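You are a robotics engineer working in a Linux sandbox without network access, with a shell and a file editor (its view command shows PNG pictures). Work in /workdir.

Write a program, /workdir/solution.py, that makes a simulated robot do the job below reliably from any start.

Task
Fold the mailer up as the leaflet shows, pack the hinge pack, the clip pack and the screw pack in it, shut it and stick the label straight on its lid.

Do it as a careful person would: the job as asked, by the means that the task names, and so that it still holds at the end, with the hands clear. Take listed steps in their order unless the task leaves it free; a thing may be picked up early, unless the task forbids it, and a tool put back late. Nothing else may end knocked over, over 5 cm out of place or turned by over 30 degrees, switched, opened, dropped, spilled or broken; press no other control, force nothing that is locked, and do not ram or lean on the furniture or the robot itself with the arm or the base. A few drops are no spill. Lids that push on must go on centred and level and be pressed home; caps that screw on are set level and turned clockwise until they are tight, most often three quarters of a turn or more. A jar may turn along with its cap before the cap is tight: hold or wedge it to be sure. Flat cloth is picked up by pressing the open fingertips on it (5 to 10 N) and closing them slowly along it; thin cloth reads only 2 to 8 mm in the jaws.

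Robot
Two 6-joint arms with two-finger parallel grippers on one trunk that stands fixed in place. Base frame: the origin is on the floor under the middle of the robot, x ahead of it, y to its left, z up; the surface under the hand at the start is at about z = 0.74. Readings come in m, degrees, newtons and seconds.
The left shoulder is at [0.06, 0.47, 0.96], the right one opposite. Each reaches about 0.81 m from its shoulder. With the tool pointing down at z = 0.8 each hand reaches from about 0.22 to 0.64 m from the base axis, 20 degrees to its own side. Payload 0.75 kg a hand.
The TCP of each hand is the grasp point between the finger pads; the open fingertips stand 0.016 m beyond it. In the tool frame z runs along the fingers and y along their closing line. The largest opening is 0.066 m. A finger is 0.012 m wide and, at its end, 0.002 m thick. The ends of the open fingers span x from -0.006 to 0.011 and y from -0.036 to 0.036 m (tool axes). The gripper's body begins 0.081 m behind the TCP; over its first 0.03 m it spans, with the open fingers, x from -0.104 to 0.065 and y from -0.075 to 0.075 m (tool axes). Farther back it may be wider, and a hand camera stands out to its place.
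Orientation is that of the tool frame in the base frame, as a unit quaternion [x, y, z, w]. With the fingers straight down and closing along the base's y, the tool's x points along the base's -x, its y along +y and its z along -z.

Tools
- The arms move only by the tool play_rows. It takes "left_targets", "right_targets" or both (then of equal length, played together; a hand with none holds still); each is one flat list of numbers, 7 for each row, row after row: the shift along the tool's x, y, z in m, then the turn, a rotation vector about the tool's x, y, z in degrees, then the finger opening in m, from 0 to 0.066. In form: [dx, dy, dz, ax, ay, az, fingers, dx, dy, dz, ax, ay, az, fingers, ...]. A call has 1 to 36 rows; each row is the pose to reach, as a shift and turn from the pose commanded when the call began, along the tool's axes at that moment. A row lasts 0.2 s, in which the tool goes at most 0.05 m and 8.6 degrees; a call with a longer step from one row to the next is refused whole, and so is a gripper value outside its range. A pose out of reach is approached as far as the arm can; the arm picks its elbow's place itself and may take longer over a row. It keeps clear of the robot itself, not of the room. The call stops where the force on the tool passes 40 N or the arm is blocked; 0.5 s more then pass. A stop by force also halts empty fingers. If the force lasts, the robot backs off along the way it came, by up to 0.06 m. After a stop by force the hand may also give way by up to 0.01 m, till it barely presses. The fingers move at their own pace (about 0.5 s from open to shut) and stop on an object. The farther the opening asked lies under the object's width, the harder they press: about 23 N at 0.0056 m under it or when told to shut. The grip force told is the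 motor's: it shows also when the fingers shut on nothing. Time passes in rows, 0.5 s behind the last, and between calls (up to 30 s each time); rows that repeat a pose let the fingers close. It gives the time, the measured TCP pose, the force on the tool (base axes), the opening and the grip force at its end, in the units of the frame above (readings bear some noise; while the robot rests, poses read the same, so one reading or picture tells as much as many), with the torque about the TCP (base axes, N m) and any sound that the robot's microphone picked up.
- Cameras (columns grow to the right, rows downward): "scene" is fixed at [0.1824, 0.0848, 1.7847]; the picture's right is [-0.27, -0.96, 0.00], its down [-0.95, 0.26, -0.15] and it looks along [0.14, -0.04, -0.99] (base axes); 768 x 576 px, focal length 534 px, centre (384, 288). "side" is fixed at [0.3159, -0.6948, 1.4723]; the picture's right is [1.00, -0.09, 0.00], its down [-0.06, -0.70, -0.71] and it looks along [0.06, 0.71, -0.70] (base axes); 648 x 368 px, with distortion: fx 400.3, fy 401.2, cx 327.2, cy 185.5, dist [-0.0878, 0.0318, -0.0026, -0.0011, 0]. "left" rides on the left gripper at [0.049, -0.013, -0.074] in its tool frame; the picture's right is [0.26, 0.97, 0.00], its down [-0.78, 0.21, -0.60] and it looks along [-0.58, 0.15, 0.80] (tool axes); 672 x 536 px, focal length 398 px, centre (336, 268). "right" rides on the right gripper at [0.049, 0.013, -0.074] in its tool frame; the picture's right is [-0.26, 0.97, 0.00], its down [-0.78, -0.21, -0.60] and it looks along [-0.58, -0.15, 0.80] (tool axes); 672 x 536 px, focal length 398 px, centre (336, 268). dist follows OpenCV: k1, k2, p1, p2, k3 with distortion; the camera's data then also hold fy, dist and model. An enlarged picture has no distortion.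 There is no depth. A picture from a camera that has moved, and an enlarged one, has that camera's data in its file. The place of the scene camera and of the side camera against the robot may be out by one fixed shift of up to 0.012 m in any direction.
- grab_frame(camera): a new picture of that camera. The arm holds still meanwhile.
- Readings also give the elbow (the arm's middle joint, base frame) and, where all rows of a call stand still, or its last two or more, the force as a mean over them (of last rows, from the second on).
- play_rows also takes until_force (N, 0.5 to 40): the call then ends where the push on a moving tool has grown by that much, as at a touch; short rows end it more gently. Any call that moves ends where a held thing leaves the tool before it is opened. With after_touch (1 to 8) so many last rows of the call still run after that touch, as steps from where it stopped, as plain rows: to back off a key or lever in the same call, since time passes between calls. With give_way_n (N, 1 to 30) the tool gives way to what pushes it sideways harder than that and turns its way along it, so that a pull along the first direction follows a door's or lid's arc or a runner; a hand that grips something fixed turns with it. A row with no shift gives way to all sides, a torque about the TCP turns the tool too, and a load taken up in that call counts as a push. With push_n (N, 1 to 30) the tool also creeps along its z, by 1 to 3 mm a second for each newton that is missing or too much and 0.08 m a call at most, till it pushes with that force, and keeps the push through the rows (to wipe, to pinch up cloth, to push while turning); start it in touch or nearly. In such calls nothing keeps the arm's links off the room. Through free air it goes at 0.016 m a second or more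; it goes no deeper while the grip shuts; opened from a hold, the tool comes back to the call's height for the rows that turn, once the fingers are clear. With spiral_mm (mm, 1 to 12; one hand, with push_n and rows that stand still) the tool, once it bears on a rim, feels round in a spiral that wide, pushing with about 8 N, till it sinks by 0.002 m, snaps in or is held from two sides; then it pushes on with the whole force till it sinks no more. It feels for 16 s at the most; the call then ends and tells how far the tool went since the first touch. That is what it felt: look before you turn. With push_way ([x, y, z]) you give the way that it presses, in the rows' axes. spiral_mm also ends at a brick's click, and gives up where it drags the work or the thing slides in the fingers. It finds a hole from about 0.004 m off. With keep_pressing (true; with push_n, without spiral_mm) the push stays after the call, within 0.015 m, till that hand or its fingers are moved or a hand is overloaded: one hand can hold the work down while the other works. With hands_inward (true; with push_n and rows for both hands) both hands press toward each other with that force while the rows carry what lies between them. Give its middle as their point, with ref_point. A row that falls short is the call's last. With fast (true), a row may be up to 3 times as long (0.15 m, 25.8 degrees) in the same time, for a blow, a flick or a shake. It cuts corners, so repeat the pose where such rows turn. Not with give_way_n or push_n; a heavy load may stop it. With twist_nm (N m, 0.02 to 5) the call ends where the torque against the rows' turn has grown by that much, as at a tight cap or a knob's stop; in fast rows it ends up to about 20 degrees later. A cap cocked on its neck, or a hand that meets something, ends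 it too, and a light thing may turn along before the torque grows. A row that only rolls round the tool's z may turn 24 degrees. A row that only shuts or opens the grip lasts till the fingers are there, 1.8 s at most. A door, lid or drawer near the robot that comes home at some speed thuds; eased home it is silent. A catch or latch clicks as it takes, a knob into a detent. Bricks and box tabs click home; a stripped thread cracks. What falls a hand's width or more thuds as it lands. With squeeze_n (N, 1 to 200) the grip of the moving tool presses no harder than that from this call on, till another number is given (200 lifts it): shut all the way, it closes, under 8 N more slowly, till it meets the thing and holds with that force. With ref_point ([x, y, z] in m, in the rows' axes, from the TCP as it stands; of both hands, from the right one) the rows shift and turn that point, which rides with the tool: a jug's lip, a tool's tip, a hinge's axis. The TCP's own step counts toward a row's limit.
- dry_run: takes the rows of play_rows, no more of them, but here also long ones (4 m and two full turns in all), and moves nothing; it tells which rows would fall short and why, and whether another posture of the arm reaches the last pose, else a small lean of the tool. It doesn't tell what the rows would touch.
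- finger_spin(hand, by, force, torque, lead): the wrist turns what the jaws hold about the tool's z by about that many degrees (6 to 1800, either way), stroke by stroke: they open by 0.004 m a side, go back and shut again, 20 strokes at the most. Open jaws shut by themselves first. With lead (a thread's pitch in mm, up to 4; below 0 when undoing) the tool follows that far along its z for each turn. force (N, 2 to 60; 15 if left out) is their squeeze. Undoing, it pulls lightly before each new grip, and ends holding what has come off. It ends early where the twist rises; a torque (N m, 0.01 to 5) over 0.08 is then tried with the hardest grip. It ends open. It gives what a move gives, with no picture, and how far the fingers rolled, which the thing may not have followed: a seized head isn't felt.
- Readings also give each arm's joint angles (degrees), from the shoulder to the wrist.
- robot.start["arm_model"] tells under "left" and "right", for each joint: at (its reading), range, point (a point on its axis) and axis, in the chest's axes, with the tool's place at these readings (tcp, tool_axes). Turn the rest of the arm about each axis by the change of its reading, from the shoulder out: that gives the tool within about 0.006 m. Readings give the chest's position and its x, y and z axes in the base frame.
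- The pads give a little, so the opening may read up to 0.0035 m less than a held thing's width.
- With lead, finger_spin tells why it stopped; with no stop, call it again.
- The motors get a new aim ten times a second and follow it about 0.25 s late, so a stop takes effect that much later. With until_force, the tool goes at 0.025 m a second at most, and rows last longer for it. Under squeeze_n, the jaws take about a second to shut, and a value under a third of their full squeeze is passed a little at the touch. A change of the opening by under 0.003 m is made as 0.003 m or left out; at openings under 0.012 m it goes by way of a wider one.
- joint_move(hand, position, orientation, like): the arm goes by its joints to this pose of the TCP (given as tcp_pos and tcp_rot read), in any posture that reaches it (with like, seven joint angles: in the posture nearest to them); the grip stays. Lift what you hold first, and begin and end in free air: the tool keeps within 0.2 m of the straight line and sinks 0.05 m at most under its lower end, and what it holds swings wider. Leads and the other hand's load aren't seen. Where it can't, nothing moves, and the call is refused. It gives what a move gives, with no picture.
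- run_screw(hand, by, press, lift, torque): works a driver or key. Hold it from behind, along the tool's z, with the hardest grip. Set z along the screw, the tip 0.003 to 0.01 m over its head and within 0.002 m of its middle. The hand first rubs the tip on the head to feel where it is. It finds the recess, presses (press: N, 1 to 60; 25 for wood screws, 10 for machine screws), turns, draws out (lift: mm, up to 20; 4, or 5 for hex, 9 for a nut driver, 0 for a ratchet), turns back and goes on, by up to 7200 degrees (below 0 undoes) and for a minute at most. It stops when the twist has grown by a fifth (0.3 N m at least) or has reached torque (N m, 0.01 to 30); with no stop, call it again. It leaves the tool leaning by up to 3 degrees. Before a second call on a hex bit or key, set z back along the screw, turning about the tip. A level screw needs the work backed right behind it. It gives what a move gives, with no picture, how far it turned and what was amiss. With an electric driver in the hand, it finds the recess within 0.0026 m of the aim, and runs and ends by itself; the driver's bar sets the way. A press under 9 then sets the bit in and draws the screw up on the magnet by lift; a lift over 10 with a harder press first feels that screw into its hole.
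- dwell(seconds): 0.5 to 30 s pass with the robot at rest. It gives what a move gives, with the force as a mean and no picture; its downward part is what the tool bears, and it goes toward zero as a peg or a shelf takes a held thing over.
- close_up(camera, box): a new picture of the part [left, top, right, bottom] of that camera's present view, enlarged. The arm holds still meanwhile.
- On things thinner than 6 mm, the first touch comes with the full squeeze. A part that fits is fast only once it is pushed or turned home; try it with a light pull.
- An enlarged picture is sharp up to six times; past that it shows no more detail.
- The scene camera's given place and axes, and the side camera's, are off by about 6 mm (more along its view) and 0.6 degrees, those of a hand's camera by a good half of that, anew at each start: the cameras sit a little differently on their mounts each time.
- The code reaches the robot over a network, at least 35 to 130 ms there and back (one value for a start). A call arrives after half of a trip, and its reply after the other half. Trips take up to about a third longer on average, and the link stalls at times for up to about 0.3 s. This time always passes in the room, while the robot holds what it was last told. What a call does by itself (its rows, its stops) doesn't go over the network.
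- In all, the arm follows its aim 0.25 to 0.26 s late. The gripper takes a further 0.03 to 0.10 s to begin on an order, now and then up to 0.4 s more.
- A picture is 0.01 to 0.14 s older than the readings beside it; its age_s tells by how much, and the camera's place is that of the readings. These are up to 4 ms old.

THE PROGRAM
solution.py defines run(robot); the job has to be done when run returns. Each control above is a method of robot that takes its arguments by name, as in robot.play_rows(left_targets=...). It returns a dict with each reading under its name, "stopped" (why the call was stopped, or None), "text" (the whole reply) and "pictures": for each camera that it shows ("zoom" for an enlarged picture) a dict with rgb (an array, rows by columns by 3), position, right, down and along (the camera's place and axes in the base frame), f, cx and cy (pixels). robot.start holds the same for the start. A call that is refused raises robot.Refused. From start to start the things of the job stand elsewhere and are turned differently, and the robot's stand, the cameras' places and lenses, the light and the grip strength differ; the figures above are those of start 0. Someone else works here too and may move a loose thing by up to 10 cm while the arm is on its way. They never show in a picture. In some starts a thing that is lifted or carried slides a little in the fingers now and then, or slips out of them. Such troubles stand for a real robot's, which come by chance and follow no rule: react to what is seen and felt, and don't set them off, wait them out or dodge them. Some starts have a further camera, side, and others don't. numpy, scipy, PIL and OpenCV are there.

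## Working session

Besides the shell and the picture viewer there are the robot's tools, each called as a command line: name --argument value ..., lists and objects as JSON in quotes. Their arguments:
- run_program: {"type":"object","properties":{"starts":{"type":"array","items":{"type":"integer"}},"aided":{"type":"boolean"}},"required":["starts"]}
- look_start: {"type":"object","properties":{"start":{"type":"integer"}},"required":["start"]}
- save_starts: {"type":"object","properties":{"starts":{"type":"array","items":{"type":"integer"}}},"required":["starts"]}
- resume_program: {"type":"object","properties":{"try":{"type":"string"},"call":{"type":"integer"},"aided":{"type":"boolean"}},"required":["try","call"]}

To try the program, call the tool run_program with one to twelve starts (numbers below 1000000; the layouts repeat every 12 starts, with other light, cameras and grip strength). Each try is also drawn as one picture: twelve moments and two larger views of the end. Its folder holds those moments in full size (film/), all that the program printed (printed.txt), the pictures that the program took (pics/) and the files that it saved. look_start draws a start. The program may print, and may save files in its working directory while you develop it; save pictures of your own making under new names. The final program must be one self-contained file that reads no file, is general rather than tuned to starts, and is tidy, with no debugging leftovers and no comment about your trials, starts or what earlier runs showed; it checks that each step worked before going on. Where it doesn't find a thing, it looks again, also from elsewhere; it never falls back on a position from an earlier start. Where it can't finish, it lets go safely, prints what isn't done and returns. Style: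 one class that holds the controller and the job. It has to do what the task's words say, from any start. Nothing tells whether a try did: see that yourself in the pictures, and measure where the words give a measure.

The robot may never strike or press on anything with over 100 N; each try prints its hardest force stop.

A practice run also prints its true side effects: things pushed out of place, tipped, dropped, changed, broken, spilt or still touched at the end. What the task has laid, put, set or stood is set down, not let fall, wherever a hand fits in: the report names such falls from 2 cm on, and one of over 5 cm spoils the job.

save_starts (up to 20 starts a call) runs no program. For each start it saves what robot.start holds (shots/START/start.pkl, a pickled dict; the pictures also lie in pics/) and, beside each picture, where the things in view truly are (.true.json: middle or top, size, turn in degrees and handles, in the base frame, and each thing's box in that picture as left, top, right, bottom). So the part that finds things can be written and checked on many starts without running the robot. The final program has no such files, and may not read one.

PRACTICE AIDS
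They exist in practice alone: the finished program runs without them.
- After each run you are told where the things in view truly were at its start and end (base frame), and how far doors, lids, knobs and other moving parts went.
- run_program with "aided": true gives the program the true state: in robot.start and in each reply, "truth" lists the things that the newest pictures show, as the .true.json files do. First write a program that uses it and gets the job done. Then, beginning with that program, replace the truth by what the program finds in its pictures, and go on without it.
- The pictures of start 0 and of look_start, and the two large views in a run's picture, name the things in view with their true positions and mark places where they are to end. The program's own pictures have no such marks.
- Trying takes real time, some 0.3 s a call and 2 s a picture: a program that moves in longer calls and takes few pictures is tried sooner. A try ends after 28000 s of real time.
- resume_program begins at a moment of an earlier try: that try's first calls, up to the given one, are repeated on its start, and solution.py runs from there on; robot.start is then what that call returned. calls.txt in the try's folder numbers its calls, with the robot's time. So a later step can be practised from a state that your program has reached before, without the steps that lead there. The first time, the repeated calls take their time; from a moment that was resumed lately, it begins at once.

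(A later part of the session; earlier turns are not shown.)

```bash
cd /workdir && cat src/e_fold.py src/d_place.py
```

```text
    # ------------------------------------------------------------------ ways of folding
    def give(self, h, way):
        """How many mm the fingertips yield to each newton along that way."""
        axes, points, tip, _ = chain(h, self.goal[h])
        levers = np.cross(axes, tip - points) @ turn("z", self.yaw) @ way
        return (levers ** 2 / STIFFNESS).sum() / 1000

    def swing(self, h, stops, within=1.5, most=5):
        """Follows stops along a flap's arc, then pushes on along it till the fingertips are at the last one."""
        self.go(h, *stops, step=10)
        way, push, more = unit(stops[-1][0] - stops[-2][0]), self.push[h], 0
        for _ in range(5):
            short = -self.lag(h) @ way
            if abs(short) < within or more >= most:
                break
            more = min(most, more + 0.8 * short / self.give(h, way))
            print('  more', round(short, 1), round(more, 1))
            self.go(h, (None, None, None, push + more * way), (None,))

    def stroke(self, h, panel, keys, angle, push=1):
        """The stop of a stroke at that angle of the panel's crease."""
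        keys = A(keys, float)
        x, y, z, azimuth, pitch, roll, opening, force = (np.interp(angle, keys[:, 0], column) for column in keys.T[1:])
        point, tool = posed(h, (x, y, z), azimuth, pitch, roll)
        axes, shift, _ = panels({**self.folds, panel: angle})[panel]
        across = tool[:, 1] * np.sign(tool[2, 1])
        return axes @ point + shift + opening / 2 * across, tool, opening, push * force * axes[:, 2]

    def fold(self, h, panel, keys, start, end, step=5):
        """Takes a panel from its rest to that angle, holds it while the crease sets and lets it spring back."""
        self.swing(h, [self.stroke(h, panel, keys, a, np.clip((a - start) / 30, 0, 1))
                       for a in np.linspace(start, end, 2 + int((end - start) / step))])
        self.call("dwell", seconds=9)
        self.show('held', h); self.ang()
        rest = SET * end
        self.go(h, *[self.stroke(h, panel, keys, a, max(0, a - rest) / (end - rest))
                     for a in np.arange(end, rest - 15, -8)], step=15)
        self.folds[panel] = rest

    def crank(self, h, edge, tool, radius, angle, force, lift, aside=0):
        """Lifts a flat flap by its edge: the lower pad is pushed against it and takes it along on its arc."""
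        across = tool[:, 1] * np.sign(tool[2, 1])
        edge, inward = edge + 33 * across, unit(across * [1, 1, 0])
        self.fly(**{h: (edge - 9 * inward + 30 * UP, tool, 66)})
        for force in force * A([1, 1.1, 1.2]):
            self.go(h, (edge - 9 * inward + 6 * UP,), step=13)
            self.settle(h, within=1.2)
            self.go(h, (edge - 8 * inward,), (None, None, None, -4 * UP), step=3)
            foot = edge + self.lag(h)[2] * UP
            self.go(h, *[(foot - 8 * (1 - u) * inward, None, None, 3 * u * inward - 1.5 * UP) for u in (0.25, 0.5, 0.75, 1)])
            self.go(h, (None, None, None, 3 * inward - 5 * UP), (None,))
            self.go(h, (None, None, None, force * (inward + aside) - 4 * UP), (None, None, None, force * (inward + aside)))
            met, top, stops = self.lag(h) @ inward, np.radians(angle), []
            if met > 9:
                raise Trouble("the finger missed a flap's edge")
            for a in np.r_[1.5 / radius, np.linspace(3 / radius, top, int(radius * top / 2.5))]:
                radial, along = np.cos(a) * inward - np.sin(a) * UP, np.cos(a) * UP + np.sin(a) * inward
                stops.append((foot + (max(met, 0) + radius) * inward - radius * radial, None, None,
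                              force * min(1, 1.75 - 1.5 * a) * (radial + aside) + lift * min(4 * a, 1) * along))
            self.go(h, *stops)
            slipped = self.lag(h) @ radial > 8
            print('crank', force, (foot - edge)[2].round(1), round(met, 1), self.lag(h), slipped)
            self.go(h, (None, None, None, 0 * UP), (self.aim(h)[0] * UP + (edge - 9 * inward) * [1, 1, 0],), step=15)
            if not slipped:
                return
        raise Trouble("a flap keeps slipping off the finger")

    def back_off(self, h, length=60):
        """Draws a hand back along its fingers."""
        place, tool = self.aim(h)
        self.go(h, (None, None, None, 0 * UP), (place - length * tool[:, 2],))

    # ------------------------------------------------------------------ the walls
    def lift_back(self, attempt):
        """Gets a finger under the left wing and turns lid and back wall up like a page."""
        self.press(22, right=(A([70, 180, 3.0]), pointing(170, 60)))
        self.crank("left", *posed("left", (132.7, 180, 0), 180, 82, 90), 45, 32, 4.5 + attempt, 1.3)
        self.release("right")
        self.press(22, right=(A([25, -22, 6.0]), pointing(90, 55), 66))
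        place, tool = self.stroke("left", "back", PAGE, 0)[:2]
        self.go("left", (place + [-30, 0, -2], tool), step=15)
        self.settle("left")
        self.go("left", (place + [-26, 0, -8.5],), (place + [-3, 0, -8.5], None, None, [0.6, 0, 0]), step=4)
        self.fold("left", "back", PAGE, 0, 88)
        self.folds["wing", -1] = 13
        self.back_off("left")
        self.release("right")

    def crease_back(self, angle):
        """Pushes the raised lid over from behind, so that the back wall is left standing."""
        self.press(22, right=(A([202, -10, 6.0]), pointing(180, 84, 180), 66))
        start = self.folds["back"] - 7
        place, tool = self.stroke("left", "back", BACK, start)[:2]
        self.fly(left=(place - 70 * tool[:, 2], tool, 0))
        self.go("left", (place,), step=20)
        self.fold("left", "back", BACK, start, angle)
        self.back_off("left", 70)
        self.release("right")

    def raise_front(self, angle, attempt=0):
        """Lifts the front wall by its edge if it lies flat, and pushes it over so that it is left standing."""
        self.press(22, right=(A([71, 22, 3.0]), pointing(174, 45, 93)))
        if self.folds["front"] < 15:
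            self.crank("left", *posed("left", (-57, -109, 0), 90, 79, 90), 55, 45, 6.5, 2.4, A([0.1, 0, 0]))
            self.folds["front"] = 22
            self.ang('cranked')
        start = max(24, self.folds["front"] - 7)
        place, tool = self.stroke("left", "front", FRONT, start)[:2]
        self.fly(left=(place + [0, -13, 45], tool, 66))
        self.go("left", (place + [0, -13, 0],), step=15)
        self.settle("left")
        self.go("left", (place,), step=5)
        self.fold("left", "front", FRONT, start, angle)
        self.go("left", (self.aim("left")[0] + [0, -5, 50],))
        self.release("right", up=15)

    def fold_ear(self, h, name, angle):
        """Pushes an ear in, low down where its wall gives least."""
        panel, keys = (name, SIDE[h]), EARS[name]
        start = self.folds[panel] - 16
        place, tool = self.stroke(h, panel, keys, start)[:2]
        self.fly(**{h: (place - 80 * tool[:, 2] + 10 * UP, tool, 0)})
        self.go(h, (place,), step=20)
        self.settle(h, within=2)
        self.fold(h, panel, keys, start, angle, step=8)
        self.back_off(h, 70)

    def nudge(self, h, wall):
        """Pushes a wall upright again; folding an ear leans it outward."""
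        place, tool = self.stroke(h, wall, NUDGE[wall], 52)[:2]
        self.fly(**{h: (place - 50 * tool[:, 2], tool, 0)})
        self.go(h, (place,), *(self.stroke(h, wall, NUDGE[wall], angle) for angle in range(64, 99, 4)), (None,), (None,), step=15)
        self.show('nudged', h); self.ang()
        self.go(h, (place, None, None, 0 * UP), (place - 50 * tool[:, 2],), step=15)

    def side_stops(self, h, keys, finger):
        """The stops of a stroke across a side's creases; finger is 1 for the lower one and -1 for the upper."""
        stops = []
        for x, z, pitch, opening, push_x, push_z in keys:
            place, tool = posed(h, (x, -17, z), 180, pitch, -90)
            tool = turn("x", 5) @ tool
            stops.append((place + finger * opening / 2 * tool[:, 1] * np.sign(-SIDE[h] * tool[0, 1]), tool, opening,
                          A([SIDE[h] * push_x, 0, push_z])))
        return stops

    def hold_end(self, h):
        """Holds the mailer down at the hand's own end."""
        standing = self.folds["inner", SIDE[h]] > 45
        place, tool = posed(h, (94.5, -14, 58.5) if standing else (80, -14, 3), 180, 78, -90)
        self.press(18, **{h: (place, turn("x", 6) @ tool)})

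    def raise_side(self, h, attempt=0):
        self.crank(h, *posed(h, (212.7, -8, 0), 180, 82, -90), 59, 45, 4 + attempt, 1.1)
        self.snap('cranked')
        stops = self.side_stops(h, RAISE, 1)
        self.go(h, *stops[:2], step=15)
        self.settle(h, within=1.5)
        self.go(h, *stops[2:], step=8)
        self.call("dwell", seconds=5)
        self.snap('raised')
        self.go(h, *[(*stop[:3], 0 * UP) for stop in stops[:-4:-1]], (stops[-5][0] + 35 * UP,), step=15)

    def roll_side(self, h):
        stops = self.side_stops(h, ROLL, -1)
        self.fly(**{h: stops[0][:3]})
        self.go(h, *stops[1:5], step=10)
        for stop in stops[5:]:
            self.go(h, stop, step=4)
            self.ang()
        self.snap('rolled')
        self.go(h, (None, None, 0), (None,), (None,), squeeze_n=10)
        self.snap('pinched')
        self.go(h, (None, None, 30, 0 * UP), (None,), (self.aim(h)[0] + 60 * UP,))

    # ------------------------------------------------------------------ placing the blank
    def press(self, force=14, **poses):
        """Comes down on (place, tool axes[, opening]) and keeps pressing there."""
        self.fly(**{h: (p[0] + [0, 0, 30], p[1], p[2] if len(p) > 2 else 0) for h, p in poses.items()})
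        self.play({h: self.path(h, [(p[0] + [0, 0, 8],)], 13) for h, p in poses.items()})
        self.settle(*poses)
        self.play({h: self.path(h, [(p[0],), (None, None, None, [0, 0, -force])]) for h, p in poses.items()})
        for _ in range(5):
            sunk = {h: self.lag(h)[2] for h in poses if self.lag(h)[2] < -2.5}
            if not sunk:
                return
            self.play({h: self.path(h, [(self.aim(h)[0] + [0, 0, depth],)]) for h, depth in sunk.items()})
        raise Trouble("a hand finds nothing to press on")

    def release(self, *hands, up=30):
        """Takes the push off and lifts the hands."""
        self.play({h: self.path(h, [(None, None, None, [0, 0, 0]), (self.aim(h)[0] + [0, 0, up],)], 15) for h in hands})

    def fingertip_for(self, h, track):
        """The steepest tool axes with which a hand can follow these places over the table, or None."""
        if self.world(track)[:, 0].min() < 270:
            return None
        tools = (pointing(55 * SIDE[h] - self.yaw, pitch, 30 * SIDE[h]) for pitch in (85, 72, 60))
        return next((tool for tool in tools if all(self.easy(h, place, tool) for place in track)), None)

    def plan_drag(self):
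        """Tracks and tool axes for two fingertips that drag the flat blank a stretch towards its home."""
        middle, rest = A([0, 62, 0.0]), wrap(-90 - self.yaw)
        spots = A([(x, y, 3) for x in range(-200, 201, 20) for y in range(-90, 241, 20)
                   if cv2.pointPolygonTest(OUTLINE.astype(np.float32), (x, y), True) > 16])
        for most, farthest in ((65, 150), (45, 150), (30, 100), (15, 80), (0, 50)):
            angle = np.clip(rest, -most, most)
            goal = [*HOME, 0] + turn("z", -90) @ middle - [55 * min(1, abs(rest - angle) / 20), 0, -self.table]
            shift = self.local(goal) - middle
            shift *= min(1, farthest / (norm(shift) + 1e-6))
            tracks = np.stack([middle + u * shift + (spots - middle) @ turn("z", u * angle).T for u in np.linspace(0, 1, 5)], 1)
            options = [[(track, tool) for track in tracks for tool in [self.fingertip_for(h, track)] if tool is not None]
                       for h in HANDS]
            pairs = sorted(product(*options), key=lambda pair: (
                abs(norm(pair[0][0][0] - pair[1][0][0]) - 240) + 0.5 * norm(pair[0][0][0] + pair[1][0][0] - 2 * middle)
                + 400 * (pair[0][1][2, 2] + pair[1][1][2, 2])))
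            for (left, left_tool), (right, right_tool) in pairs:
                if (self.world(left) - self.world(right))[:, 1].min() > 110 and all(
                        clearance(a + HAND @ left_tool.T, b, right_tool) > 32 for a, b in zip(left, right)):
                    return {"left": (left, left_tool), "right": (right, right_tool)}
        raise Trouble("the blank is out of reach")

    def drag(self, tracks, force=12):
        """Presses fingertips on the card and slides it along their tracks."""
        self.press(force, **{h: (track[0], tool) for h, (track, tool) in tracks.items()})
        count = int(max(norm(np.diff(track, axis=0)).max() for track, _ in tracks.values()) / 10) + 1
        plans = {}
        for h, (track, _) in tracks.items():
            track = track - track[0] + self.aim(h)[0]
            places = np.vstack([np.linspace(a, b, count + 1)[1:] for a, b in zip(track, track[1:])])
            ways = np.repeat(np.diff(track, axis=0), count, 0)
            pushes = 0.3 * force * ways / (norm(ways)[:, None] + 2) - [0, 0, force]
            plans[h] = self.path(h, [(place, None, None, push) for place, push in zip(places, pushes)])
        self.play(plans)
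        self.release(*tracks)

    def bring(self, x, y):
        """Slides the mailer by its floor till it lies square at that place before the robot."""
        shift, angle = self.local([x, y, self.table]), wrap(-90 - self.yaw)
        h = "left" if self.origin[1] + y > 30 else "right"
        place, tool = posed(h, (15, -12, 3), 150, 84, -120)
        self.drag({h: (A([u * shift + turn("z", u * angle) @ place for u in (0, 0.5, 1)]), tool)})
        self.origin, self.yaw = self.world(shift), -90.0

    def at_home(self):
        return norm(self.origin[:2] - HOME) < 9 and abs(wrap(self.yaw + 90)) < 3

    def get_ready(self):
        """Calibrates hands and cameras on the flat blank and brings it before the robot, lid away."""
        self.park(*HANDS)
        self.find_blank()
        for _ in range(5):
            before, at_home = self.world(OUTLINE @ np.eye(2, 3)), self.at_home()
            views = self.survey()
            view = self.find_blank()
            if norm(self.world(OUTLINE @ np.eye(2, 3)) - before).max() > 3:
                continue
            good = self.calibrate(views)
            self.fix_scene(view)
            if good and at_home:
                return
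            for _ in range(10):
                if self.at_home():
                    break
                self.drag(self.plan_drag())
                self.park(*HANDS)
                self.find_blank()
        raise Trouble("the blank could not be placed and measured")
```

```bash
cd /workdir && cat src/c_see.py src/dev.py && cat dev/sim.py dev/dp.py dev/geo.py tmp/s2.py tmp/s3.py dev/e21.py dev/e19.py dev/e20.py b.sh lr.sh
```

```text
    # ------------------------------------------------------------------ seeing the folded mailer
    def placed(self, state):
        """Axes, shift and flat outline of each panel in the base frame."""
        frame, origin = turn("z", state["yaw"]), A([state["x"], state["y"], self.table])
        return {key: (frame @ axes, origin + frame @ shift, shape) for key, (axes, shift, shape) in panels(state).items()}

    def sketch(self, view, state):
        """The mailer as a view from above would show it: 1 on its faces and 2 on cut edges that face up."""
        image, parts = np.zeros(view.rgb.shape[:2], np.uint8), []
        for key, (axes, shift, shape) in self.placed(state).items():
            face = shape @ axes[:, :2].T + shift
            cuts = CUTS[key] @ axes.T + shift
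            along = cuts[:, 1] - cuts[:, 0]
            upward = np.cross(along, axes[:, 2]) / norm(along)[:, None]
            upward *= np.sign(((cuts[:, 0] - face.mean(0)) * upward).sum(1))[:, None]
            parts.append((face[:, 2].max(), [face, face + 3 * axes[:, 2]], cuts[upward[:, 2] > 0.6]))
        for _, faces, cuts in sorted(parts, key=lambda part: part[0]):
            for face in np.round(16 * view.pixel(A(faces)) - 8).astype(np.int32):
                cv2.fillPoly(image, [face], 1, shift=4)
            cv2.polylines(image, np.round(16 * view.pixel(cuts) - 8).astype(np.int32), False, 2, 2, shift=4)
        return image

    def evidence(self, view):
        """Per pixel, what speaks for a face of the card, and what for the dashes of a cut edge."""
        red, blue = view.soft[..., 0], view.soft[..., 2]
        warmth, rough = (red - blue) / (red + blue + 10), self.cardness(view.soft) > 0.5
        card, table = np.median(warmth[rough]), np.median(warmth[~rough])
        face = np.clip(((warmth - table) / (card - table) - 0.68) / 0.3, -0.5, 0.5) * rough - 0.5 * ~rough
        grey = view.soft.mean(2)
        dashes = np.sqrt(cv2.cornerMinEigenVal(grey, 5).clip(0)) / (cv2.blur(grey, (7, 7)) + 25)
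        return face, cv2.GaussianBlur(dashes, (0, 0), 1.2) * rough / 0.012

    def refine(self, view, state, expected, spread):
        """Draws the mailer's outline and cut edges onto those in the view."""
        face, dashes = self.evidence(view)
        keys = list(state)

        def rim(values, offset=0):
            axes, shift, _ = zip(*self.placed(dict(zip(keys, values))).values())
            axes, shift = A(axes)[RIM_PANEL], A(shift)[RIM_PANEL]
            return (axes @ (RIM + offset * UP)[..., None])[..., 0] + shift, (axes @ RIM_ALONG[..., None])[..., 0], axes[..., 2]

        def misfit(values):
            error = ((view.pixel(rim(values, offset)[0]) - at) * normal).sum(1)[good]
            return np.r_[np.arcsinh(error / leeway) / 2, (values - [expected[k] for k in keys]) / [spread[k] for k in keys]]

        values = A([state[key] for key in keys])
        for reach in (9, 5, 3):
            image, (points, along, thick) = self.sketch(view, dict(zip(keys, values))), rim(values)
            across = unit(np.cross(along, points - view.place))
            drawn = [map_coordinates(image, view.pixel(points + k * across).T[::-1] - 0.5, order=0) for k in (-2.8, 0, 2.8)]
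            outward = across * np.where(drawn[2] == 0, 1, -1)[:, None]
            cut, outline = drawn[1] == 2, (drawn[0] == 0) != (drawn[2] == 0)
            offset = (~cut * 1.5 * np.sign((thick * outward).sum(1)))[:, None]
            edge = view.edges(view.soft[..., 0] - view.soft[..., 2], rim(values, offset)[0], along, outward, reach)
            ridge = view.edges(dashes, points, along, outward, reach, ridge=True)
            at, normal, leeway = np.where(cut[:, None], ridge[0], edge[0]), edge[1], reach / 4
            good = np.where(cut, ridge[2] > 1.5, outline & (edge[2] > 8))
            values = least_squares(misfit, values, max_nfev=5).x
        return dict(zip(keys, values))

    def fit(self, view, doubtful=()):
        """Fits the mailer's frame and creases to a view; the doubtful creases may be at any angle."""
        face, dashes = self.evidence(view)
        cut, area = np.maximum(face, 0) + np.minimum(dashes, 2.5) - 0.8, (norm(self.origin - view.place) / view.f) ** 2
        creases = {**dict.fromkeys(list(PANELS)[1:], 0.0), **self.folds}
        state = expected = {"x": self.origin[0], "y": self.origin[1], "yaw": self.yaw, **creases}
        spread = {**dict.fromkeys(creases, 1.5), "front": 6, "back": 6, **dict.fromkeys([*doubtful, "x", "y", "yaw"], 30)}

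        def score(state):
            image = self.sketch(view, state)
            strain = sum(4 * abs(state[key] - angle) / spread[key] for key, angle in creases.items())
            return area * (face[image == 1].sum() + cut[image == 2].sum()) - strain

        best = score(state)
        for step in (8, 4, 4, 2):
            for key in ["x", "y", "yaw", *(key for key in creases if spread[key] > 2)]:
                values = np.arange(0, 125, 2.0) if key in doubtful else state[key] + A([-step, step]) / (1 + (key == "yaw"))
                for trial in ({**state, key: value} for value in values):
                    best, state = max((best, state), (score(trial), trial), key=lambda pair: pair[0])
        state = self.refine(view, state, expected, spread)
        image = self.sketch(view, state)
        self.origin, self.yaw = A([state.pop("x"), state.pop("y"), self.table]), state.pop("yaw")
        self.folds = {key: state[key] if spread[key] > 2 else angle for key, angle in creases.items()}
        return face[image == 1].mean() + 0.5

    def look(self, *doubtful):
        """Takes the hands away and measures the mailer anew."""
        self.park(*HANDS)
        view = self.scene_view(self.world([0, 40, 30]), 600)
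        self.fit(view, doubtful)
        return view


import pickle, os, time, traceback
np.set_printoptions(precision=2, suppress=True, linewidth=200)
def print(*a):
    with open('log.txt', 'a') as f: f.write(' '.join(map(str, a)) + '\n')
def _enc(o):
    if isinstance(o,View): return {'__view__':{k:v for k,v in vars(o).items() if k!='soft'}}
    if isinstance(o,dict): return {k:_enc(v) for k,v in o.items()}
    if isinstance(o,(list,tuple)): return type(o)(_enc(v) for v in o)
    return o
def _dec(o):
    if isinstance(o,dict):
        if '__view__' in o:
            v=View.__new__(View); v.__dict__.update(o['__view__']); v.soft=cv2.GaussianBlur(v.rgb.astype(np.float32),(0,0),0.7); return v
        return {k:_dec(v) for k,v in o.items()}
    if isinstance(o,(list,tuple)): return type(o)(_dec(v) for v in o)
    return o
def dump(o,p): pickle.dump(_enc(o),open(p,'wb'))
def undump(p): return _dec(pickle.load(open(p,'rb')))
AB={'left':'L','right':'R','front':'f','back':'b','outer':'o','inner':'i','wall':'w','top':'t','ear':'e'}
class Dev(Job):
    def __init__(s, robot, load=None):
        s.T={}; s.n=0; s.k=0; s.t0=time.time()
        if load:
            s.folds={}; s.room=ROOM; s.__dict__.update(undump(load)); s.folds={**dict.fromkeys(list(PANELS)[1:],0.),**s.folds}; s.robot=robot; s.k=0; s.trace=0; s.t0=time.time()
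        else:
            super().__init__(robot); s.cams=dict(robot.start['pictures'])
            for t in robot.start.get('truth') or []: s.T[t['name']]=dict(t,t=0)
    def call(s,name,**a):
        r=super().call(name,**a); s.n+=1
        for t in r.get('truth') or []: s.T[t['name']]=dict(t,t=s.now['t'])
        if r.get('stopped'): print('STOP',s.n,r['stopped'])
        for l in r.get('text','').split('\n'):
            if name not in ('grab_frame','close_up') and l.strip() and not l.startswith(('t:','left_','right_','left joints','right joints','chest','truth','stops so far','stopped in')): print('TEXT',s.n,s.now['t'],l[:200])
        return r
    def play(s,plans,*a,**k):
        for h,p in plans.items():
            Q=A([r[0] for r in p])
            if abs(Q[:,4]).min()<18 and not k.get('fast'): print('near singular',s.n,h,Q[abs(Q[:,4]).argmin()].round())
        try: super().play(plans,*a,**k)
        finally:
            if getattr(s,'trace',0) and not k.get('fast'):
                print(f"   {s.n} t={s.now['t']:.1f} "+' | '.join(f"{h[0]} p={s.pose(h)[0].round(1)} e={s.lag(h).round(1)} F={s.push[h].round(1)} op={s.opening(h):.0f}" for h in HANDS if h in plans or norm(s.push[h])>0))
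    def check(s,name):
        d={k:v for k,v in s.__dict__.items() if k!='robot'}; dump(d,f'ck_{name}.pkl'); print(f'== checkpoint {name} call {s.n} t={s.now["t"]}')
    def show(s,tag,*hs):
        for h in hs:
            p,R=s.pose(h); a,Ra=s.aim(h)
            print(f"{tag} t={s.now['t']} {h[0]} p={np.round(p,1)} err={np.round(p-a,1)} rot={np.round(rotvec(R@Ra.T),1)} op={s.opening(h):.1f}")
    def snap(s,name,cams=('scene',),at=(0,30,30),size=420):
        s.k+=1
        for c in cams:
            if c in HANDS: p=s.call('grab_frame',camera=c)['pictures'][c]
            else:
                C=View(s.cams[c]); P=s.world(at); u,v=C.pixel(P); hh,ww=C.rgb.shape[:2]
                w=min(size*C.f/norm(P-C.place)/2,ww/2,hh/2*4/3); h=w*.75; u=np.clip(u,w,ww-w); v=np.clip(v,h,hh-h)
                p=s.call('close_up',camera=c,box=[int(u-w),int(v-h),int(u+w),int(v+h)])['pictures']['zoom']
            cv2.imwrite(f's{s.k:02d}_{name}_{c}.png'.replace(' ','_'),p['rgb'][:,:,::-1])
        s.state(name)
    def state(s,tag=''):
        o=[]
        for n,t in sorted(s.T.items()):
            if 'now' in t and t['t']>=s.now['t']-.01 and abs(t['now'])>.5: o.append(''.join(AB.get(w,w) for w in n.split()[1:])+f"={t['now']:.0f}")
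        m=s.T.get('mailer')
        if m: print('  ##',tag,'box',np.round(s.local(A(m['centre'])*1000)),round(wrap(m['yaw']-s.yaw)),'tilt',m['tilt'],'' if m['t']>=s.now['t']-.01 else '(old)',' '.join(o))
def run(robot):
    try: main(robot)
    except Exception: print(traceback.format_exc())
def lower(place,tool,g):
    y=tool[:,1]*np.sign(tool[2,1]); return A(place,float)+y*(g/2+2)
def _ang(s,tag=''):
    s.call('grab_frame',camera='scene'); s.state(tag)
Dev.ang=_ang
def _angle(s,name):
    s.call('grab_frame',camera='scene'); t=s.T.get('mailer '+name)
    return round(t['now'],1) if t and t['t']>=s.now['t']-.01 else None
Dev.angle=_angle
NAMES={'front':'front wall','back':'back wall','lid':'lid','tuck':'tuck flap'}
for m_,n_ in ((-1,'left'),(1,'right')):
    for k_,t_ in (('front ear','front ear'),('back ear','back ear'),('wing','lid wing'),('outer','outer wall'),('top','wall top'),('inner','inner wall')): NAMES[k_,m_]=n_+' '+t_
def _true(s): return {k:s.T['mailer '+n]['now'] for k,n in NAMES.items() if 'mailer '+n in s.T and s.T['mailer '+n]['t']>=s.now['t']-.01}
Dev.true=_true
def _keep(s,name,view,doubt=()):
    s.k+=1; cv2.imwrite(f's{s.k:02d}_{name}.png',view.rgb[:,:,::-1])
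    dump(dict(doubt=doubt,view=view,T=s.T,true=s.true(),origin=s.origin,yaw=s.yaw,folds=dict(s.folds),table=s.table),f'g{s.k:02d}_{name}.pkl')
Dev.keep=_keep
def load(robot,name='cal',run='024'):
    import glob
    F=[(abs(undump(f)['now']['t']-robot.start['t']),f) for f in glob.glob(f'/workdir/runs/{run}_start*/ck_{name}.pkl')]
    print('load',min(F)); return Dev(robot,load=min(F)[1])
def _look(j,*doubt):
    j.park(*HANDS); v=j.scene_view(j.world([0,40,30]),600); j.call("grab_frame",camera="scene"); name='_'.join(map(nm,doubt))[:30] or 'look'; j.keep(name,v,doubt)
    q=j.fit(v,doubt); j.state(name); T=j.true()
    print('     fit',round(q,3),j.origin[:2].round(1),round(j.yaw,1),' '.join(f"{nm(k)}={a:.0f}"+(f"({T[k]:.0f})" if k in T else '') for k,a in j.folds.items() if abs(a)>2 or abs(T.get(k,0))>2))
    return v
Dev.look=_look
def nm(k): return k if isinstance(k,str) else k[0].replace(' ear','E')+'LR'[k[1]>0]
exec(open('/workdir/dev/geo.py').read())
class Sim(Job):
    """kinematic dry run: prints low clearances per call"""
    lim=9; verbose=0
    def __init__(s,x=380,folds=None):
        super().__init__(NoRobot(0)); s.origin=A([x,-15,740.]); s.yaw=-90.; s.folds={**dict.fromkeys(list(PANELS)[1:],0.),**(folds or {})}; s.moving=(); s.on=False; s.t=0
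        s.adrift=set(); s.park(*HANDS); s.on=True
    def call(s,name,**a): s.t+=a.get('seconds',0); return {'stopped':None,'text':''}
    def joints(s,h): return s.goal[h] if h in s.goal else super().joints(h)
    def opening(s,h): return s.grip[h]
    def ang(s,*a): pass
    def show(s,*a): pass
    def snap(s,*a,**k): pass
    def drag(s,*a,**k):
        on=s.on; s.on=False; super().drag(*a,**k); s.on=on
    def fold(s,h,panel,*a,**k):
        s.moving=(nm(panel),); super().fold(h,panel,*a,**k); s.moving=()
    def play(s,plans,ways=None,**o):
        import inspect
        who='<'.join(f'{f.function}:{f.lineno}' if f.function not in('go','fly') else f.function for f in inspect.stack()[1:4])
        worst={}; n=max(map(len,plans.values())); s.t+=.2*n+.6
        for k in range(n):
            for h,p in plans.items(): s.goal[h],s.grip[h],s.push[h]=p[min(k,len(p)-1)]
            if not s.on: continue
            for h in plans:
                q=s.goal[h]; c,_=clear(s,h,*s.aim(h),s.grip[h],s.folds,skip=14,other=(*s.aim(OTHER[h]),s.grip[OTHER[h]]),lim=s.lim+6)
                for x in ('sing','joint','REACH'): c.pop(x,0)
                c={a:v for a,v in c.items() if (v[0]<s.lim or a in('stand','leaflet','hand')) and not(a in s.moving)}
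                if q[4]<24: c['q4']=(round(q[4]),'')
                m=np.minimum(q-JOINT_MIN,JOINT_MAX-q); m[2]=q[2]-24
                if m.min()<7: c['joint']=(round(m.min()),int(m.argmin()))
                for a,v in c.items():
                    if v[0]<worst.get((h[0],a),(99,))[0]: worst[h[0],a]=(*v,f'{k+1}/{n}')
        if worst or s.verbose: print(who,' '.join(f'{h}:{a}={v[0]}({v[1]},{v[2]})' for (h,a),v in worst.items()), *([s.goal[h].round() for h in plans] if s.verbose or 1 else []))
exec(open('/workdir/dev/geo.py').read())
import itertools
def branches(j,h,p,t):
    q=j.solve(h,p,t); return [] if q is None else [q]
def dp(j,h,stages,AZ,PI,RO,target=(),good=14,other=None,skip=8,tgt_ok=0.8,w=.02,extra=None):
    """stages: list of (label, folds list, fn(az,pitch,roll)->(place,tool,op))"""
    layers=[]
    for lab,FF,fn in stages:
        L=[]
        for apr in itertools.product(AZ,PI,RO):
            p,t,op=fn(*apr); Q=[q for q in branches(j,h,p,t) if abs(q[4])>24 and (np.minimum(q-JOINT_MIN,JOINT_MAX-q)>6).all() and q[2]>30]
            if not Q: continue
            cost=extra(lab,*apr) if extra else 0; worst=None
            for F in FF:
                c,_=clear(j,h,p,t,op,F,skip=skip,lim=good+6,other=other); c.pop('sing',0); c.pop('joint',0)
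                for k,v in c.items():
                    x=8*max(0,tgt_ok-v[0]) if k in target else max(0,good+(6 if k in('stand','feeder','leaflet') else 0)-v[0])**2/10
                    cost+=x/len(FF)
                if cost>60: break
            else:
                for q in Q: L.append((cost+max(0,35-abs(q[4]))*.2,apr,q,c))
        if not L: print('no pose for',lab); return
        layers.append(L)
    best=A([n[0] for n in layers[0]]); back=[]
    for a,b in zip(layers,layers[1:]):
        qa,qb=A([n[2] for n in a]),A([n[2] for n in b]); d=abs(qa[:,None]-qb[None])
        T=best[:,None]+w*(d**2).sum(2)/10+1e3*(qa[:,None,4]*qb[None,:,4]<0)
        back.append(T.argmin(0)); best=T.min(0)+[n[0] for n in b]
    i=best.argmin(); print('cost',best[i].round(1)); path=[i]
    for bk in back[::-1]: path.append(bk[path[-1]])
    for (lab,*_),L,i in zip(stages,layers,path[::-1]): print('  ',lab,L[i][1],round(L[i][0],1),L[i][2].round(),L[i][3])
exec(open('/workdir/dev/off.py').read())
from scipy.spatial import cKDTree
HAND_HULL=HAND
from functools import lru_cache
def boxpts(x,y,z,d=7):
    g=[np.linspace(a,b,max(2,int(abs(b-a)/d)+1)) for a,b in (x,y,z)]
    P=np.stack(np.meshgrid(*g,indexing='ij'),-1); m=np.ones(P.shape[:3],bool); m[1:-1,1:-1,1:-1]=False
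    return P[m]
BODY={'rail':boxpts((-35,20),(-76,76),(-97,-125)),'cam':boxpts((30,64),(-24,24),(-82,-112)),'d405':np.vstack([boxpts((-104,-60),(-22,22),(-97,-150)),boxpts((-115,-30),(-22,22),(-125,-160))]),
      'body':boxpts((-38,38),(-32,32),(-125,-250),10)}
@lru_cache(None)
def cloud(op):
    c=Job.finger_points(op,np.r_[0,1.5,3:90:3]); c[...,1]=c[...,1].clip(-op/2-36,op/2+36); c[...,0]=c[...,0].clip(-32,20)
    P=[];L=[]
    for k,nm in ((0,'f-'),(1,'f+')):
        for u in (0,.25,.5,.75,1):
            for v in (0,.25,.5,.75,1):
                if u in (0,1) or v in (0,1):
                    p=(c[:,k,0,0]*(1-u)+c[:,k,1,0]*u)*(1-v)+(c[:,k,0,1]*(1-u)+c[:,k,1,1]*u)*v
                    P.append(p); L+=[f'{nm}{-z:.0f}' for z in p[:,2]]
    for n,p in BODY.items(): P.append(p); L+=[n]*len(p)
    return np.vstack(P),A(L)
def polydist(p,poly):
    a=poly; b=np.roll(poly,-1,0); d=b-a; ok=norm(d)>1e-6; a,d,b=a[ok],d[ok],b[ok]
    r=p[:,None]-a; t=((r*d).sum(-1)/(d*d).sum(-1)).clip(0,1); dist=norm(r-t[...,None]*d).min(1)
    cross=((a[:,1]>p[:,None,1])!=(b[:,1]>p[:,None,1]))&(p[:,None,0]<a[:,0]+d[:,0]*(p[:,None,1]-a[:,1])/(d[:,1]+1e-12))
    return np.where(cross.sum(1)%2==1,0,dist)
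def nm(k): return k if isinstance(k,str) else k[0].replace(' ear','E')+'LR'[k[1]>0]
def clear(j,h,place,tool,op,folds,skip=6,other=None,lim=14):
    """clearances below lim; finger points within skip of the tip ignored"""
    P,L=cloud(round(op)); keep=-P[:,2]>=skip; L=L[keep]; P=P[keep]@tool.T+place; out={}
    def note(n,d):
        i=d.argmin()
        if d[i]<lim: out[n]=(round(float(d[i]),1),str(L[i]))
    for k,(ax,sh,poly) in panels(folds).items():
        q=(P-sh)@ax; near=abs(q[:,2]-1.5)<lim+2
        if ax[2,2]>.9999 and abs(sh[2])<.01: continue
        d=np.full(len(P),99.)
        if near.any(): d[near]=np.hypot(polydist(q[near,:2],poly),q[near,2]-1.5)-1.5
        note(nm(k),d)
    note('table',P[:,2]+np.where(np.char.startswith(L,'f'),lim-1,-3))
    W=j.world(P)
    note('stand',np.hypot((W[:,0]-180).clip(0),(W[:,2]-833).clip(0)))
    note('leaflet',(615+(W[:,2]-740)*.45-W[:,0])*.9+(abs(W[:,1])-260).clip(0))
    note('feeder',np.sqrt((W[:,1]+266).clip(0)**2+(W[:,2]-818).clip(0)**2+(325-W[:,0]).clip(0)**2))
    note('packs',np.hypot((175-W[:,1]).clip(0),(W[:,2]-757).clip(0))+2)
    if other is not None:
        Q=cloud(round(other[2]))[0]@other[1].T+other[0]; note('hand',cKDTree(Q).query(P)[0]-15)
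    q=j.solve(h,A(place,float),tool)
    if q is None: out['REACH']=(-99,'')
    else:
        m=np.minimum(q-JOINT_MIN,JOINT_MAX-q); m[2]=q[2]-22; 
        if m.min()<8: out['joint']=(round(float(m.min()),1),int(m.argmin()))
        if abs(q[4])<15: out['sing']=(round(abs(q[4])),'')
    return out,q
def draw(j,hands,folds,eye=(300,-500,400),at=(0,20,50),f=900,size=(520,420)):
    eye=A(eye,float); z=A(at)-eye; z/=norm(z); x=np.cross(z,[0,1e-3,1]); x/=norm(x); R=np.c_[x,np.cross(z,x),z]
    pr=lambda P:(lambda q:(q[:,:2]/q[:,2:]*f+A(size)/2,q[:,2]))((P-eye)@R)
    im=np.full((size[1],size[0],3),235,np.uint8); items=[]
    for k,(ax,sh,poly) in panels(folds).items():
        u,d=pr(np.c_[poly,np.full(len(poly),1.5)]@ax.T+sh); s=.6+.4*abs(ax[:,2]@[.3,-.5,.8])
        items.append((d.mean()+(1e3 if ax[2,2]>.999 else 0),u,(110*s,170*s,220*s)))
    for place,tool,op in hands:
        P,L=cloud(round(op)); G=A([l[:2] for l in L])
        for g in set(G):
            u,d=pr(P[G==g]@tool.T+place); items.append((d.mean(),cv2.convexHull(u.astype(np.float32))[:,0],(90,90,90) if g[0]=='f' else (170,150,150)))
    for d,u,c in sorted(items,key=lambda t:-t[0]):
        u=np.round(u).astype(np.int32); o=im.copy(); cv2.fillPoly(o,[u],c); im=cv2.addWeighted(o,.8,im,.2,0); cv2.polylines(im,[u],True,(0,0,0),1,cv2.LINE_AA)
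    return im
def sheet(ims,cols=3,path='/workdir/tmp/a.png'):
    ims=ims+[ims[0]*0]*(-len(ims)%cols); cv2.imwrite(path,np.vstack([np.hstack(ims[i:i+cols]) for i in range(0,len(ims),cols)]))
J=Job(NoRobot(0)); J.origin=A([335,-20,740.]); J.yaw=-90.
exec(open('/workdir/dev/sim.py').read())
s=Sim(380,{'back':50,('wing',-1):13}); s.raise_front(142); print('--'); s.park(*HANDS); s.crease_back(143); s.park(*HANDS); print('--')
s.hold_end('right')
for n in EARS: s.fold_ear('left',n,146)
s.folds.update(front=75,back=75)
s.nudge('left','back'); s.nudge('left','front')
s.release('right'); s.park(*HANDS)
exec(open('/workdir/dev/dp.py').read())
name=sys.argv[1]+' ear'; h='left'; m=-1
J.origin=A([380,-15,740.])
sg=-1 if name[0]=='f' else 1
base={'front':87,'back':87,('wing',-1):14}
if name[0]=='b': base['front ear',-1]=88
for w in (76,82):
  def mk(a):
    F={**base,(name,m):a}
    def fn(az,pt,ro):
        p,t=posed(h,(133,sg*w,-2.5),az,pt,ro); ax,sh,_=panels(F)[name,m]
        return ax@p+sh,t,0
    return (a,[F],fn)
  AZ=range(140,221,8); PI=range(24,60,5); RO=[-20,0,20,40,60,80,100,120,140]
  dp(J,h,[mk(a) for a in (-12,45,90,120,147)],AZ,PI,RO,target=(nm((name,m)),),good=13,skip=8)
def main(robot):
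    j=load(robot,'front','050'); s=j; h='left'
    s.press(22, right=(A([74, 23, 3.0]), pointing(174, 45, 93)))
    start=62
    place, tool = s.stroke("left", "front", FRONT, start)[:2]
    s.fly(left=(place + [0, -13, 45], tool, 66)); s.go("left", (place + [0, -13, 0],), step=15); s.settle("left"); s.go("left", (place,), step=5)
    for end,t in ((140,7),(140,28),(146,7),(151,7),(156,7),(161,7)):
        s.swing(h, [s.stroke(h,'front',FRONT, a, np.clip((a - start) / 50, 0, 1)) for a in np.linspace(start, end, 14)])
        s.ang(f'{end} at once'); s.call("dwell", seconds=t); s.ang(f'held {t}'); s.show('',h)
        s.go(h, *[s.stroke(h,'front',FRONT, a, max(0, a - 80) / (end - 80)) for a in np.linspace(end, start, 10)], step=15)
        s.ang('rest'); s.call("dwell", seconds=3); s.ang('rest')
    s.go("left", (s.aim("left")[0] + [0, -5, 50],)); s.release("right", up=10); s.go("right", (s.aim("right")[0] + [40, -10, 90],))
    look(j,'front','front')
def main(robot):
    j=load(robot,'brought','044'); s=j; h='left'
    s.press(22, right=(A([80, 24, 3.0]), pointing(170, 45, 90)))
    s.go("right", (None, None, None, A([-1, -5, -22])))
    edge,tool=posed("left", (-33, -109, 0), 90, 82, 90); radius=55; force=6.5; aside=A([.2,0,0]); lift=2.2
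    across = tool[:, 1] * np.sign(tool[2, 1])
    edge, inward = edge + 33 * across, unit(across * [1, 1, 0])
    def rep(tag):
        a=s.angle('front wall'); p,R=s.pose(h); tip=p-33*R[:,1]*np.sign(R[2,1]); m=s.T['mailer']
        a=s.T['mailer front wall']['now']; r=np.radians(a)
        d=tip[1:]-[-54,1.5]; rad=A([-np.cos(r),np.sin(r)]); tan=A([np.sin(r),np.cos(r)])
        print(tag,'t',s.now['t'],'a',a,'tip',tip.round(2),'rad',round(d@rad,2),'tan',round(d@tan,2),'lag',s.lag(h).round(1),'box',s.local(A(m['centre'])*1000).round(1),m['yaw'],'R',s.pose('right')[0].round(1))
    s.fly(**{h: (edge - 9 * inward + 30 * UP, tool, 66)})
    s.go(h, (edge - 9 * inward + 6 * UP,), step=13)
    s.settle(h, within=1.2)
    s.go(h, (edge - 8 * inward,), (None, None, None, -4 * UP), step=3); rep('down')
    foot = edge + s.lag(h)[2] * UP
    s.go(h, *[(foot - 8 * (1 - u) * inward, None, None, 3 * u * inward - 1.5 * UP) for u in (0.25, 0.5, 0.75, 1)]); rep('in')
    s.go(h, (None, None, None, 3 * inward - 5 * UP), (None,)); rep('seat')
    s.go(h, (None, None, None, force * (inward + aside) - 4 * UP)); rep('load')
    s.go(h, (None, None, None, force * (inward + aside))); rep('free')
    met=s.lag(h)@inward
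    for deg in (2,4,6,8,10,10,10,13,16,19,22,25,28,31,34,37):
        a=np.radians(deg)
        radial, along = np.cos(a) * inward - np.sin(a) * UP, np.cos(a) * UP + np.sin(a) * inward
        s.go(h,(foot + (max(met, 0) + radius) * inward - radius * radial, None, None, force * (radial + aside) + lift * min(4 * a, 1) * along)); rep(deg)
        if s.lag(h)@radial>10: break
def main(robot):
    j=load(robot,'raised','050'); j.trace=1
    j.roll_side('left'); j.trace=0
    j.release('right',up=80); j.folds.update({(k,-1):90 for k in('outer','top','inner')})
    look(j,'side'); j.check('left')
#!/bin/bash
cd /workdir; cat src/[a-y]_*.py src/dev.py $1 > solution.py; python3 -m py_compile solution.py; date +%T
#!/bin/bash
# last run: print, and montage of snaps.  usage: lr.sh cols width [glob]
cd /workdir; python3 -c "import cv2,numpy;cv2.imwrite(\"tmp/a.png\",numpy.zeros((8,8),\"uint8\"))"; D=$(ls -d runs/* | sort -V | tail -1); date +%T; echo $D
cat $D/log.txt 2>/dev/null | tail -${N:-70}
if [ -n "$1" ] && ls $D/${3:-s[0-9]*.png} >/dev/null 2>&1; then python3 dev/mont.py tmp/a.png $1 $2 $(cd $D; ls ${3:-s[0-9]*.png} | sed "s#^#$D/#"); fi
```

```bash
cd /workdir && cat src/c_cal.py; ls start0/pics; ls runs | tail -20
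```

```text
    # ------------------------------------------------------------------ cameras and calibration
    def scene_view(self, middle=None, width=None):
        """A picture of the scene camera; with a middle (base frame), enlarged to that width there."""
        if middle is None:
            view = View(self.call("grab_frame", camera="scene")["pictures"]["scene"])
        else:
            size = A(self.scene.rgb.shape[1::-1])
            half = size / 2 * min(1, width * self.scene.f / norm(middle - self.scene.place) / size[0])
            at = np.clip(self.scene.pixel(middle), half, size - half)
            box = [int(v) for v in (*(at - half), *(at + half))]
            view = View(self.call("close_up", camera="scene", box=box)["pictures"]["zoom"])
        view.told = view.place, view.axes
        view.place, view.axes = view.place + self.scene_fix[:3], rotation(self.scene_fix[3:]) @ view.axes
        return view

    def hand_view(self, h):
        view = View(self.call("grab_frame", camera=h)["pictures"][h])
        place, tool = self.reading(h)
        view.hand, view.joints = h, self.joints(h)
        view.seat = (view.place - place) @ tool, tool.T @ view.axes
        return self.seat(view)

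    def seat(self, view, own=False):
        """Puts a hand camera where it truly is, in the base frame or in that of its own fingertips."""
        place, tool = (np.zeros(3), np.eye(3)) if own else self.true_pose(view.hand, view.joints)
        mount = self.mount[view.hand]
        view.place, view.axes = place + tool @ (view.seat[0] + mount[:3]), tool @ rotation(mount[3:]) @ view.seat[1]
        return view

    def plan_view(self, view, height, pitch=3.0):
        """The picture as a map of a level plane; gives it with the base coordinates of its pixels."""
        grid = np.stack([*np.meshgrid(np.arange(100, 800, pitch), np.arange(-600, 650, pitch), indexing="ij")], -1)
        at = view.pixel(np.dstack([grid, np.full(grid.shape[:2], height)])).astype(np.float32) - 0.5
        return cv2.remap(view.soft, at[..., 0], at[..., 1], cv2.INTER_LINEAR), grid

    @staticmethod
    def cardness(rgb):
        """From 0 to 1: how much a colour looks like brown card."""
        r, g, b = np.moveaxis(rgb, -1, 0)
        warmth, hue = (r - b) / (r + b + 10), (g - b) / (np.maximum(r - b, 0) + 3)
        return np.clip((warmth - 0.07) / 0.08, 0, 1) * (warmth < 0.62) * (hue > 0.25) * (hue < 1.0)

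    def seek_blank(self):
        """Finds the flat blank anywhere on the table; gives its frame as (x, y, yaw)."""
        colours, grid = self.plan_view(self.scene_view(), self.table + 3, 4.0)
        card = cv2.copyMakeBorder(self.cardness(colours).astype(np.float32) - 0.5, *[72] * 4, cv2.BORDER_CONSTANT, value=-0.5)
        best = (-1,)
        for yaw in range(0, 360, 3):
            shape = np.zeros((145, 145), np.uint8)
            corners = (OUTLINE @ turn("z", yaw)[:2, :2].T / 4 + 72)[:, ::-1]
            cv2.fillPoly(shape, [np.round(corners * 16).astype(np.int32)], 1, shift=4)
            pattern = 2.0 * shape - cv2.dilate(shape, np.ones((9, 9), np.uint8))
            _, score, _, (j, i) = cv2.minMaxLoc(cv2.matchTemplate(card, pattern.astype(np.float32), cv2.TM_CCORR))
            best = max(best, (2 * score / abs(pattern).sum(), *grid[i, j], yaw))
        if best[0] < 0.55:
            raise Trouble("the blank is not to be seen")
        return A(best[1:])

    def blank_marks(self, view, frame, table, reach, hidden=None):
        """Edge points of the flat blank as a picture shows them: which, at what pixel, normal and weight."""
        axes = turn("z", frame[2])
        points, outward = EDGE @ axes.T + [frame[0], frame[1], table], EDGE_OUT @ axes.T
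        brown = view.soft[..., 0] - view.soft[..., 2]
        at, normal, fall = view.edges(brown, points, np.cross([0, 0, 1], outward), outward, reach, hidden)
        good = (fall > 0.25 * np.percentile(brown, 85)) & ((points - view.place) @ view.axes[:, 2] > 20)
        good &= ~EDGE_SLOT | (reach <= 8)
        facing = ((view.place - points) * outward).sum(1) / norm(view.place - points) > 0.15
        return good, at[good], normal[good], np.where(facing, 0.3, 1.0)[good]

    @staticmethod
    def blank_misfit(view, frame, table, marks):
        good, at, normal, weight = marks
        points = EDGE[good] @ turn("z", frame[2]).T + [frame[0], frame[1], table]
        return weight * ((view.pixel(points) - at) * normal).sum(1)

    def find_blank(self):
        """Sets the mailer's frame from the scene camera's view of the flat blank; gives that view."""
        frame = self.seek_blank()
        view = self.scene_view(A([*frame[:2], self.table]) + turn("z", frame[2]) @ [0, 50, 0], 660)
        for reach in (16, 8, 4, 3):
            marks = self.blank_marks(view, frame, self.table, reach)
            frame = least_squares(lambda x: self.blank_misfit(view, x, self.table, marks), frame,
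                                  loss="cauchy", f_scale=reach / 6).x
        self.origin, self.yaw = A([*frame[:2], self.table]), wrap(frame[2])
        return view

    @staticmethod
    def finger_points(opening, back):
        """Corners of both fingers so far behind their ends: [finger, inner or outer, -x or +x side]."""
        half, thick, slope_in, slope_out, slope_low, slope_high = FINGER
        back = A(back, float)[:, None, None, None]
        x = A([-half, half]) + back * A([-slope_low, slope_high])
        y = A([-1, 1])[:, None, None] * (opening / 2 + A([[0], [thick]]) + back * A([[slope_in], [slope_out]]))
        return np.stack(np.broadcast_arrays(x, y, -back), -1)

    def finger_edges(self, opening):
        """Points, directions and outward ways of the fingers' outline as their own camera sees it."""
        c = self.finger_points(opening, np.r_[0, np.linspace(3, 28, 12)])
        points, along, outward = [], [], []
        for k in (0, 1):
            for line, out in ((c[1:, k, 1, 1], c[1:, k, 1, 1] - c[1:, k, 0, 0]),
                              (c[1:, k, 0, 0], c[1:, k, 0, 0] - c[1:, k, 1, 1]),
                              (np.linspace(*c[0, k, 0], 12)[2:-2], A([[0, 1 - 2 * k, 1.0]] * 8))):
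                points += [line]
                along += [np.gradient(line, axis=0)]
                outward += [0.1 * out]
        return map(np.vstack, (points, along, outward))

    def finger_mask(self, view, margin):
        """The part of a hand camera's picture that its open fingers hide."""
        mask = np.zeros(view.rgb.shape[:2], np.uint8)
        self.seat(view, own=True)
        corners = self.finger_points(66, [0, 55])
        for k in (0, 1):
            hull = cv2.convexHull(view.pixel(corners[:, k].reshape(-1, 3)).clip(-9999, 9999).astype(np.int32))
            cv2.fillConvexPoly(mask, hull, 1)
        self.seat(view)
        return cv2.dilate(mask, np.ones((2 * margin + 1,) * 2, np.uint8))

    def finger_marks(self, views, reach):
        view = self.seat(views[0], own=True)
        dark = -np.mean([v.soft[..., 0] for v in views], 0)
        at, normal, fall = view.edges(dark, *self.finger_edges(66), reach)
        return at, normal * (fall > 8)[:, None]

    def finger_misfit(self, view, marks):
        points = next(self.finger_edges(66))
        return ((self.seat(view, own=True).pixel(points) - marks[0]) * marks[1]).sum(1)

    def survey(self):
        """Pictures of the blank by both hand cameras."""
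        views = []
        for h in HANDS:
            for pose in SURVEY:
                place, tool = posed(h, pose[3:], *pose[:3])
                self.fly(**{h: (self.local([*HOME, TABLE] + turn("z", -90) @ place), turn("z", -90 - self.yaw) @ tool, 66)})
                self.call("dwell", seconds=0.5)
                views.append(self.hand_view(h))
            self.park(h)
        return views

    def fit_mount(self, views):
        """Fits a hand camera's place to the outline of its fingers; gives their edge marks."""
        h = views[0].hand

        def misfit(mount):
            self.mount[h] = mount
            return np.r_[self.finger_misfit(views[0], marks), mount / ARM_SPREAD[15:]]

        for reach in (30, 15, 6, 3):
            marks = self.finger_marks(views, reach)
            self.mount[h] = least_squares(misfit, self.mount[h], loss="cauchy", f_scale=max(1, reach / 6)).x
        return self.finger_marks(views, 3)

    def calibrate(self, views):
        """Fits the errors of the arms, the camera mounts and the blank's frame to the hand cameras' pictures."""
        own = {h: [v for v in views if v.hand == h] for h in HANDS}
        fingers = {h: self.fit_mount(own[h]) for h in HANDS}
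        hidden = {h: self.finger_mask(own[h][0], 7) for h in HANDS}
        spread = np.r_[12, 12, 1, 1.5, ARM_SPREAD, ARM_SPREAD]
        prior = np.r_[self.origin[:2], self.yaw, TABLE, np.zeros(42)]
        x = np.concatenate([prior[:4]] + [part[h] for h in HANDS for part in (self.zero, self.shift, self.wrist, self.mount)])

        def adopt(x):
            for h, errors in zip(HANDS, x[4:].reshape(2, -1)):
                self.zero[h], self.shift[h], self.wrist[h], self.mount[h] = np.split(errors, [6, 9, 15])

        def misfits(x):
            adopt(x)
            return ([3 * self.finger_misfit(own[h][0], fingers[h]) for h in HANDS]
                    + [self.blank_misfit(self.seat(v), x[:3], x[3], m) for v, m in zip(views, marks)])

        for reach in (60, 40, 24, 14, 8, 5, 4):
            adopt(x)
            marks = [self.blank_marks(self.seat(v), x[:3], x[3], reach, hidden[v.hand]) for v in views]
            scale, leeway = max(reach / 5, 1), spread * (1 if reach < 20 else np.r_[[1] * 4, [*[1] * 6, *[0.2] * 9, *[1] * 6] * 2])
            for _ in range(4):
                error = np.concatenate(misfits(x))
                slope = A([(np.concatenate(misfits(x + 0.01 * e)) - error) / 0.01 for e in np.eye(len(x))]).T
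                weight = 1 / (1 + (error / scale) ** 2) / (4 * scale) ** 2
                x = x - np.linalg.solve(slope.T * weight @ slope + np.diag(leeway ** -2.0),
                                        slope.T @ (weight * error) + (x - prior) / leeway ** 2)
        self.fit_error = [abs(e) for e in misfits(x)[2:]]
        self.table, self.origin, self.yaw = x[3], x[[0, 1, 3]], wrap(x[2])
        return all(sum((e < 2).sum() for e, v in zip(self.fit_error, views) if v.hand == h) > 400 for h in HANDS)

    def fix_scene(self, view):
        """Shifts and turns the scene camera so that it sees the blank where the hands do."""
        frame, (place, axes), x = [*self.origin[:2], self.yaw], view.told, self.scene_fix

        def misfit(x):
            view.place, view.axes = place + x[:3], rotation(x[3:]) @ axes
            return np.r_[self.blank_misfit(view, frame, self.table, marks), 4 * x / [8, 8, 9, 0.5, 0.5, 0.5]]

        for reach in (45, 20, 8, 4, 3):
            marks = self.blank_marks(view, frame, self.table, reach)
            x = least_squares(misfit, x, loss="soft_l1", f_scale=max(1, reach / 6)).x
            misfit(x)
        self.scene_fix = x

000_left.json
000_left.png
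000_right.json
000_right.png
000_scene.json
000_scene.png
000_side.json
000_side.png
033_start0
034_start0
035_start0
036_start0
037_start0
038_start0
039_start0
040_start0
041_start4
042_start4
043_start4
044_start4
045_start4
046_start4
047_start4
048_start4
049_start4
050_start4
051_start4
052_start4
```

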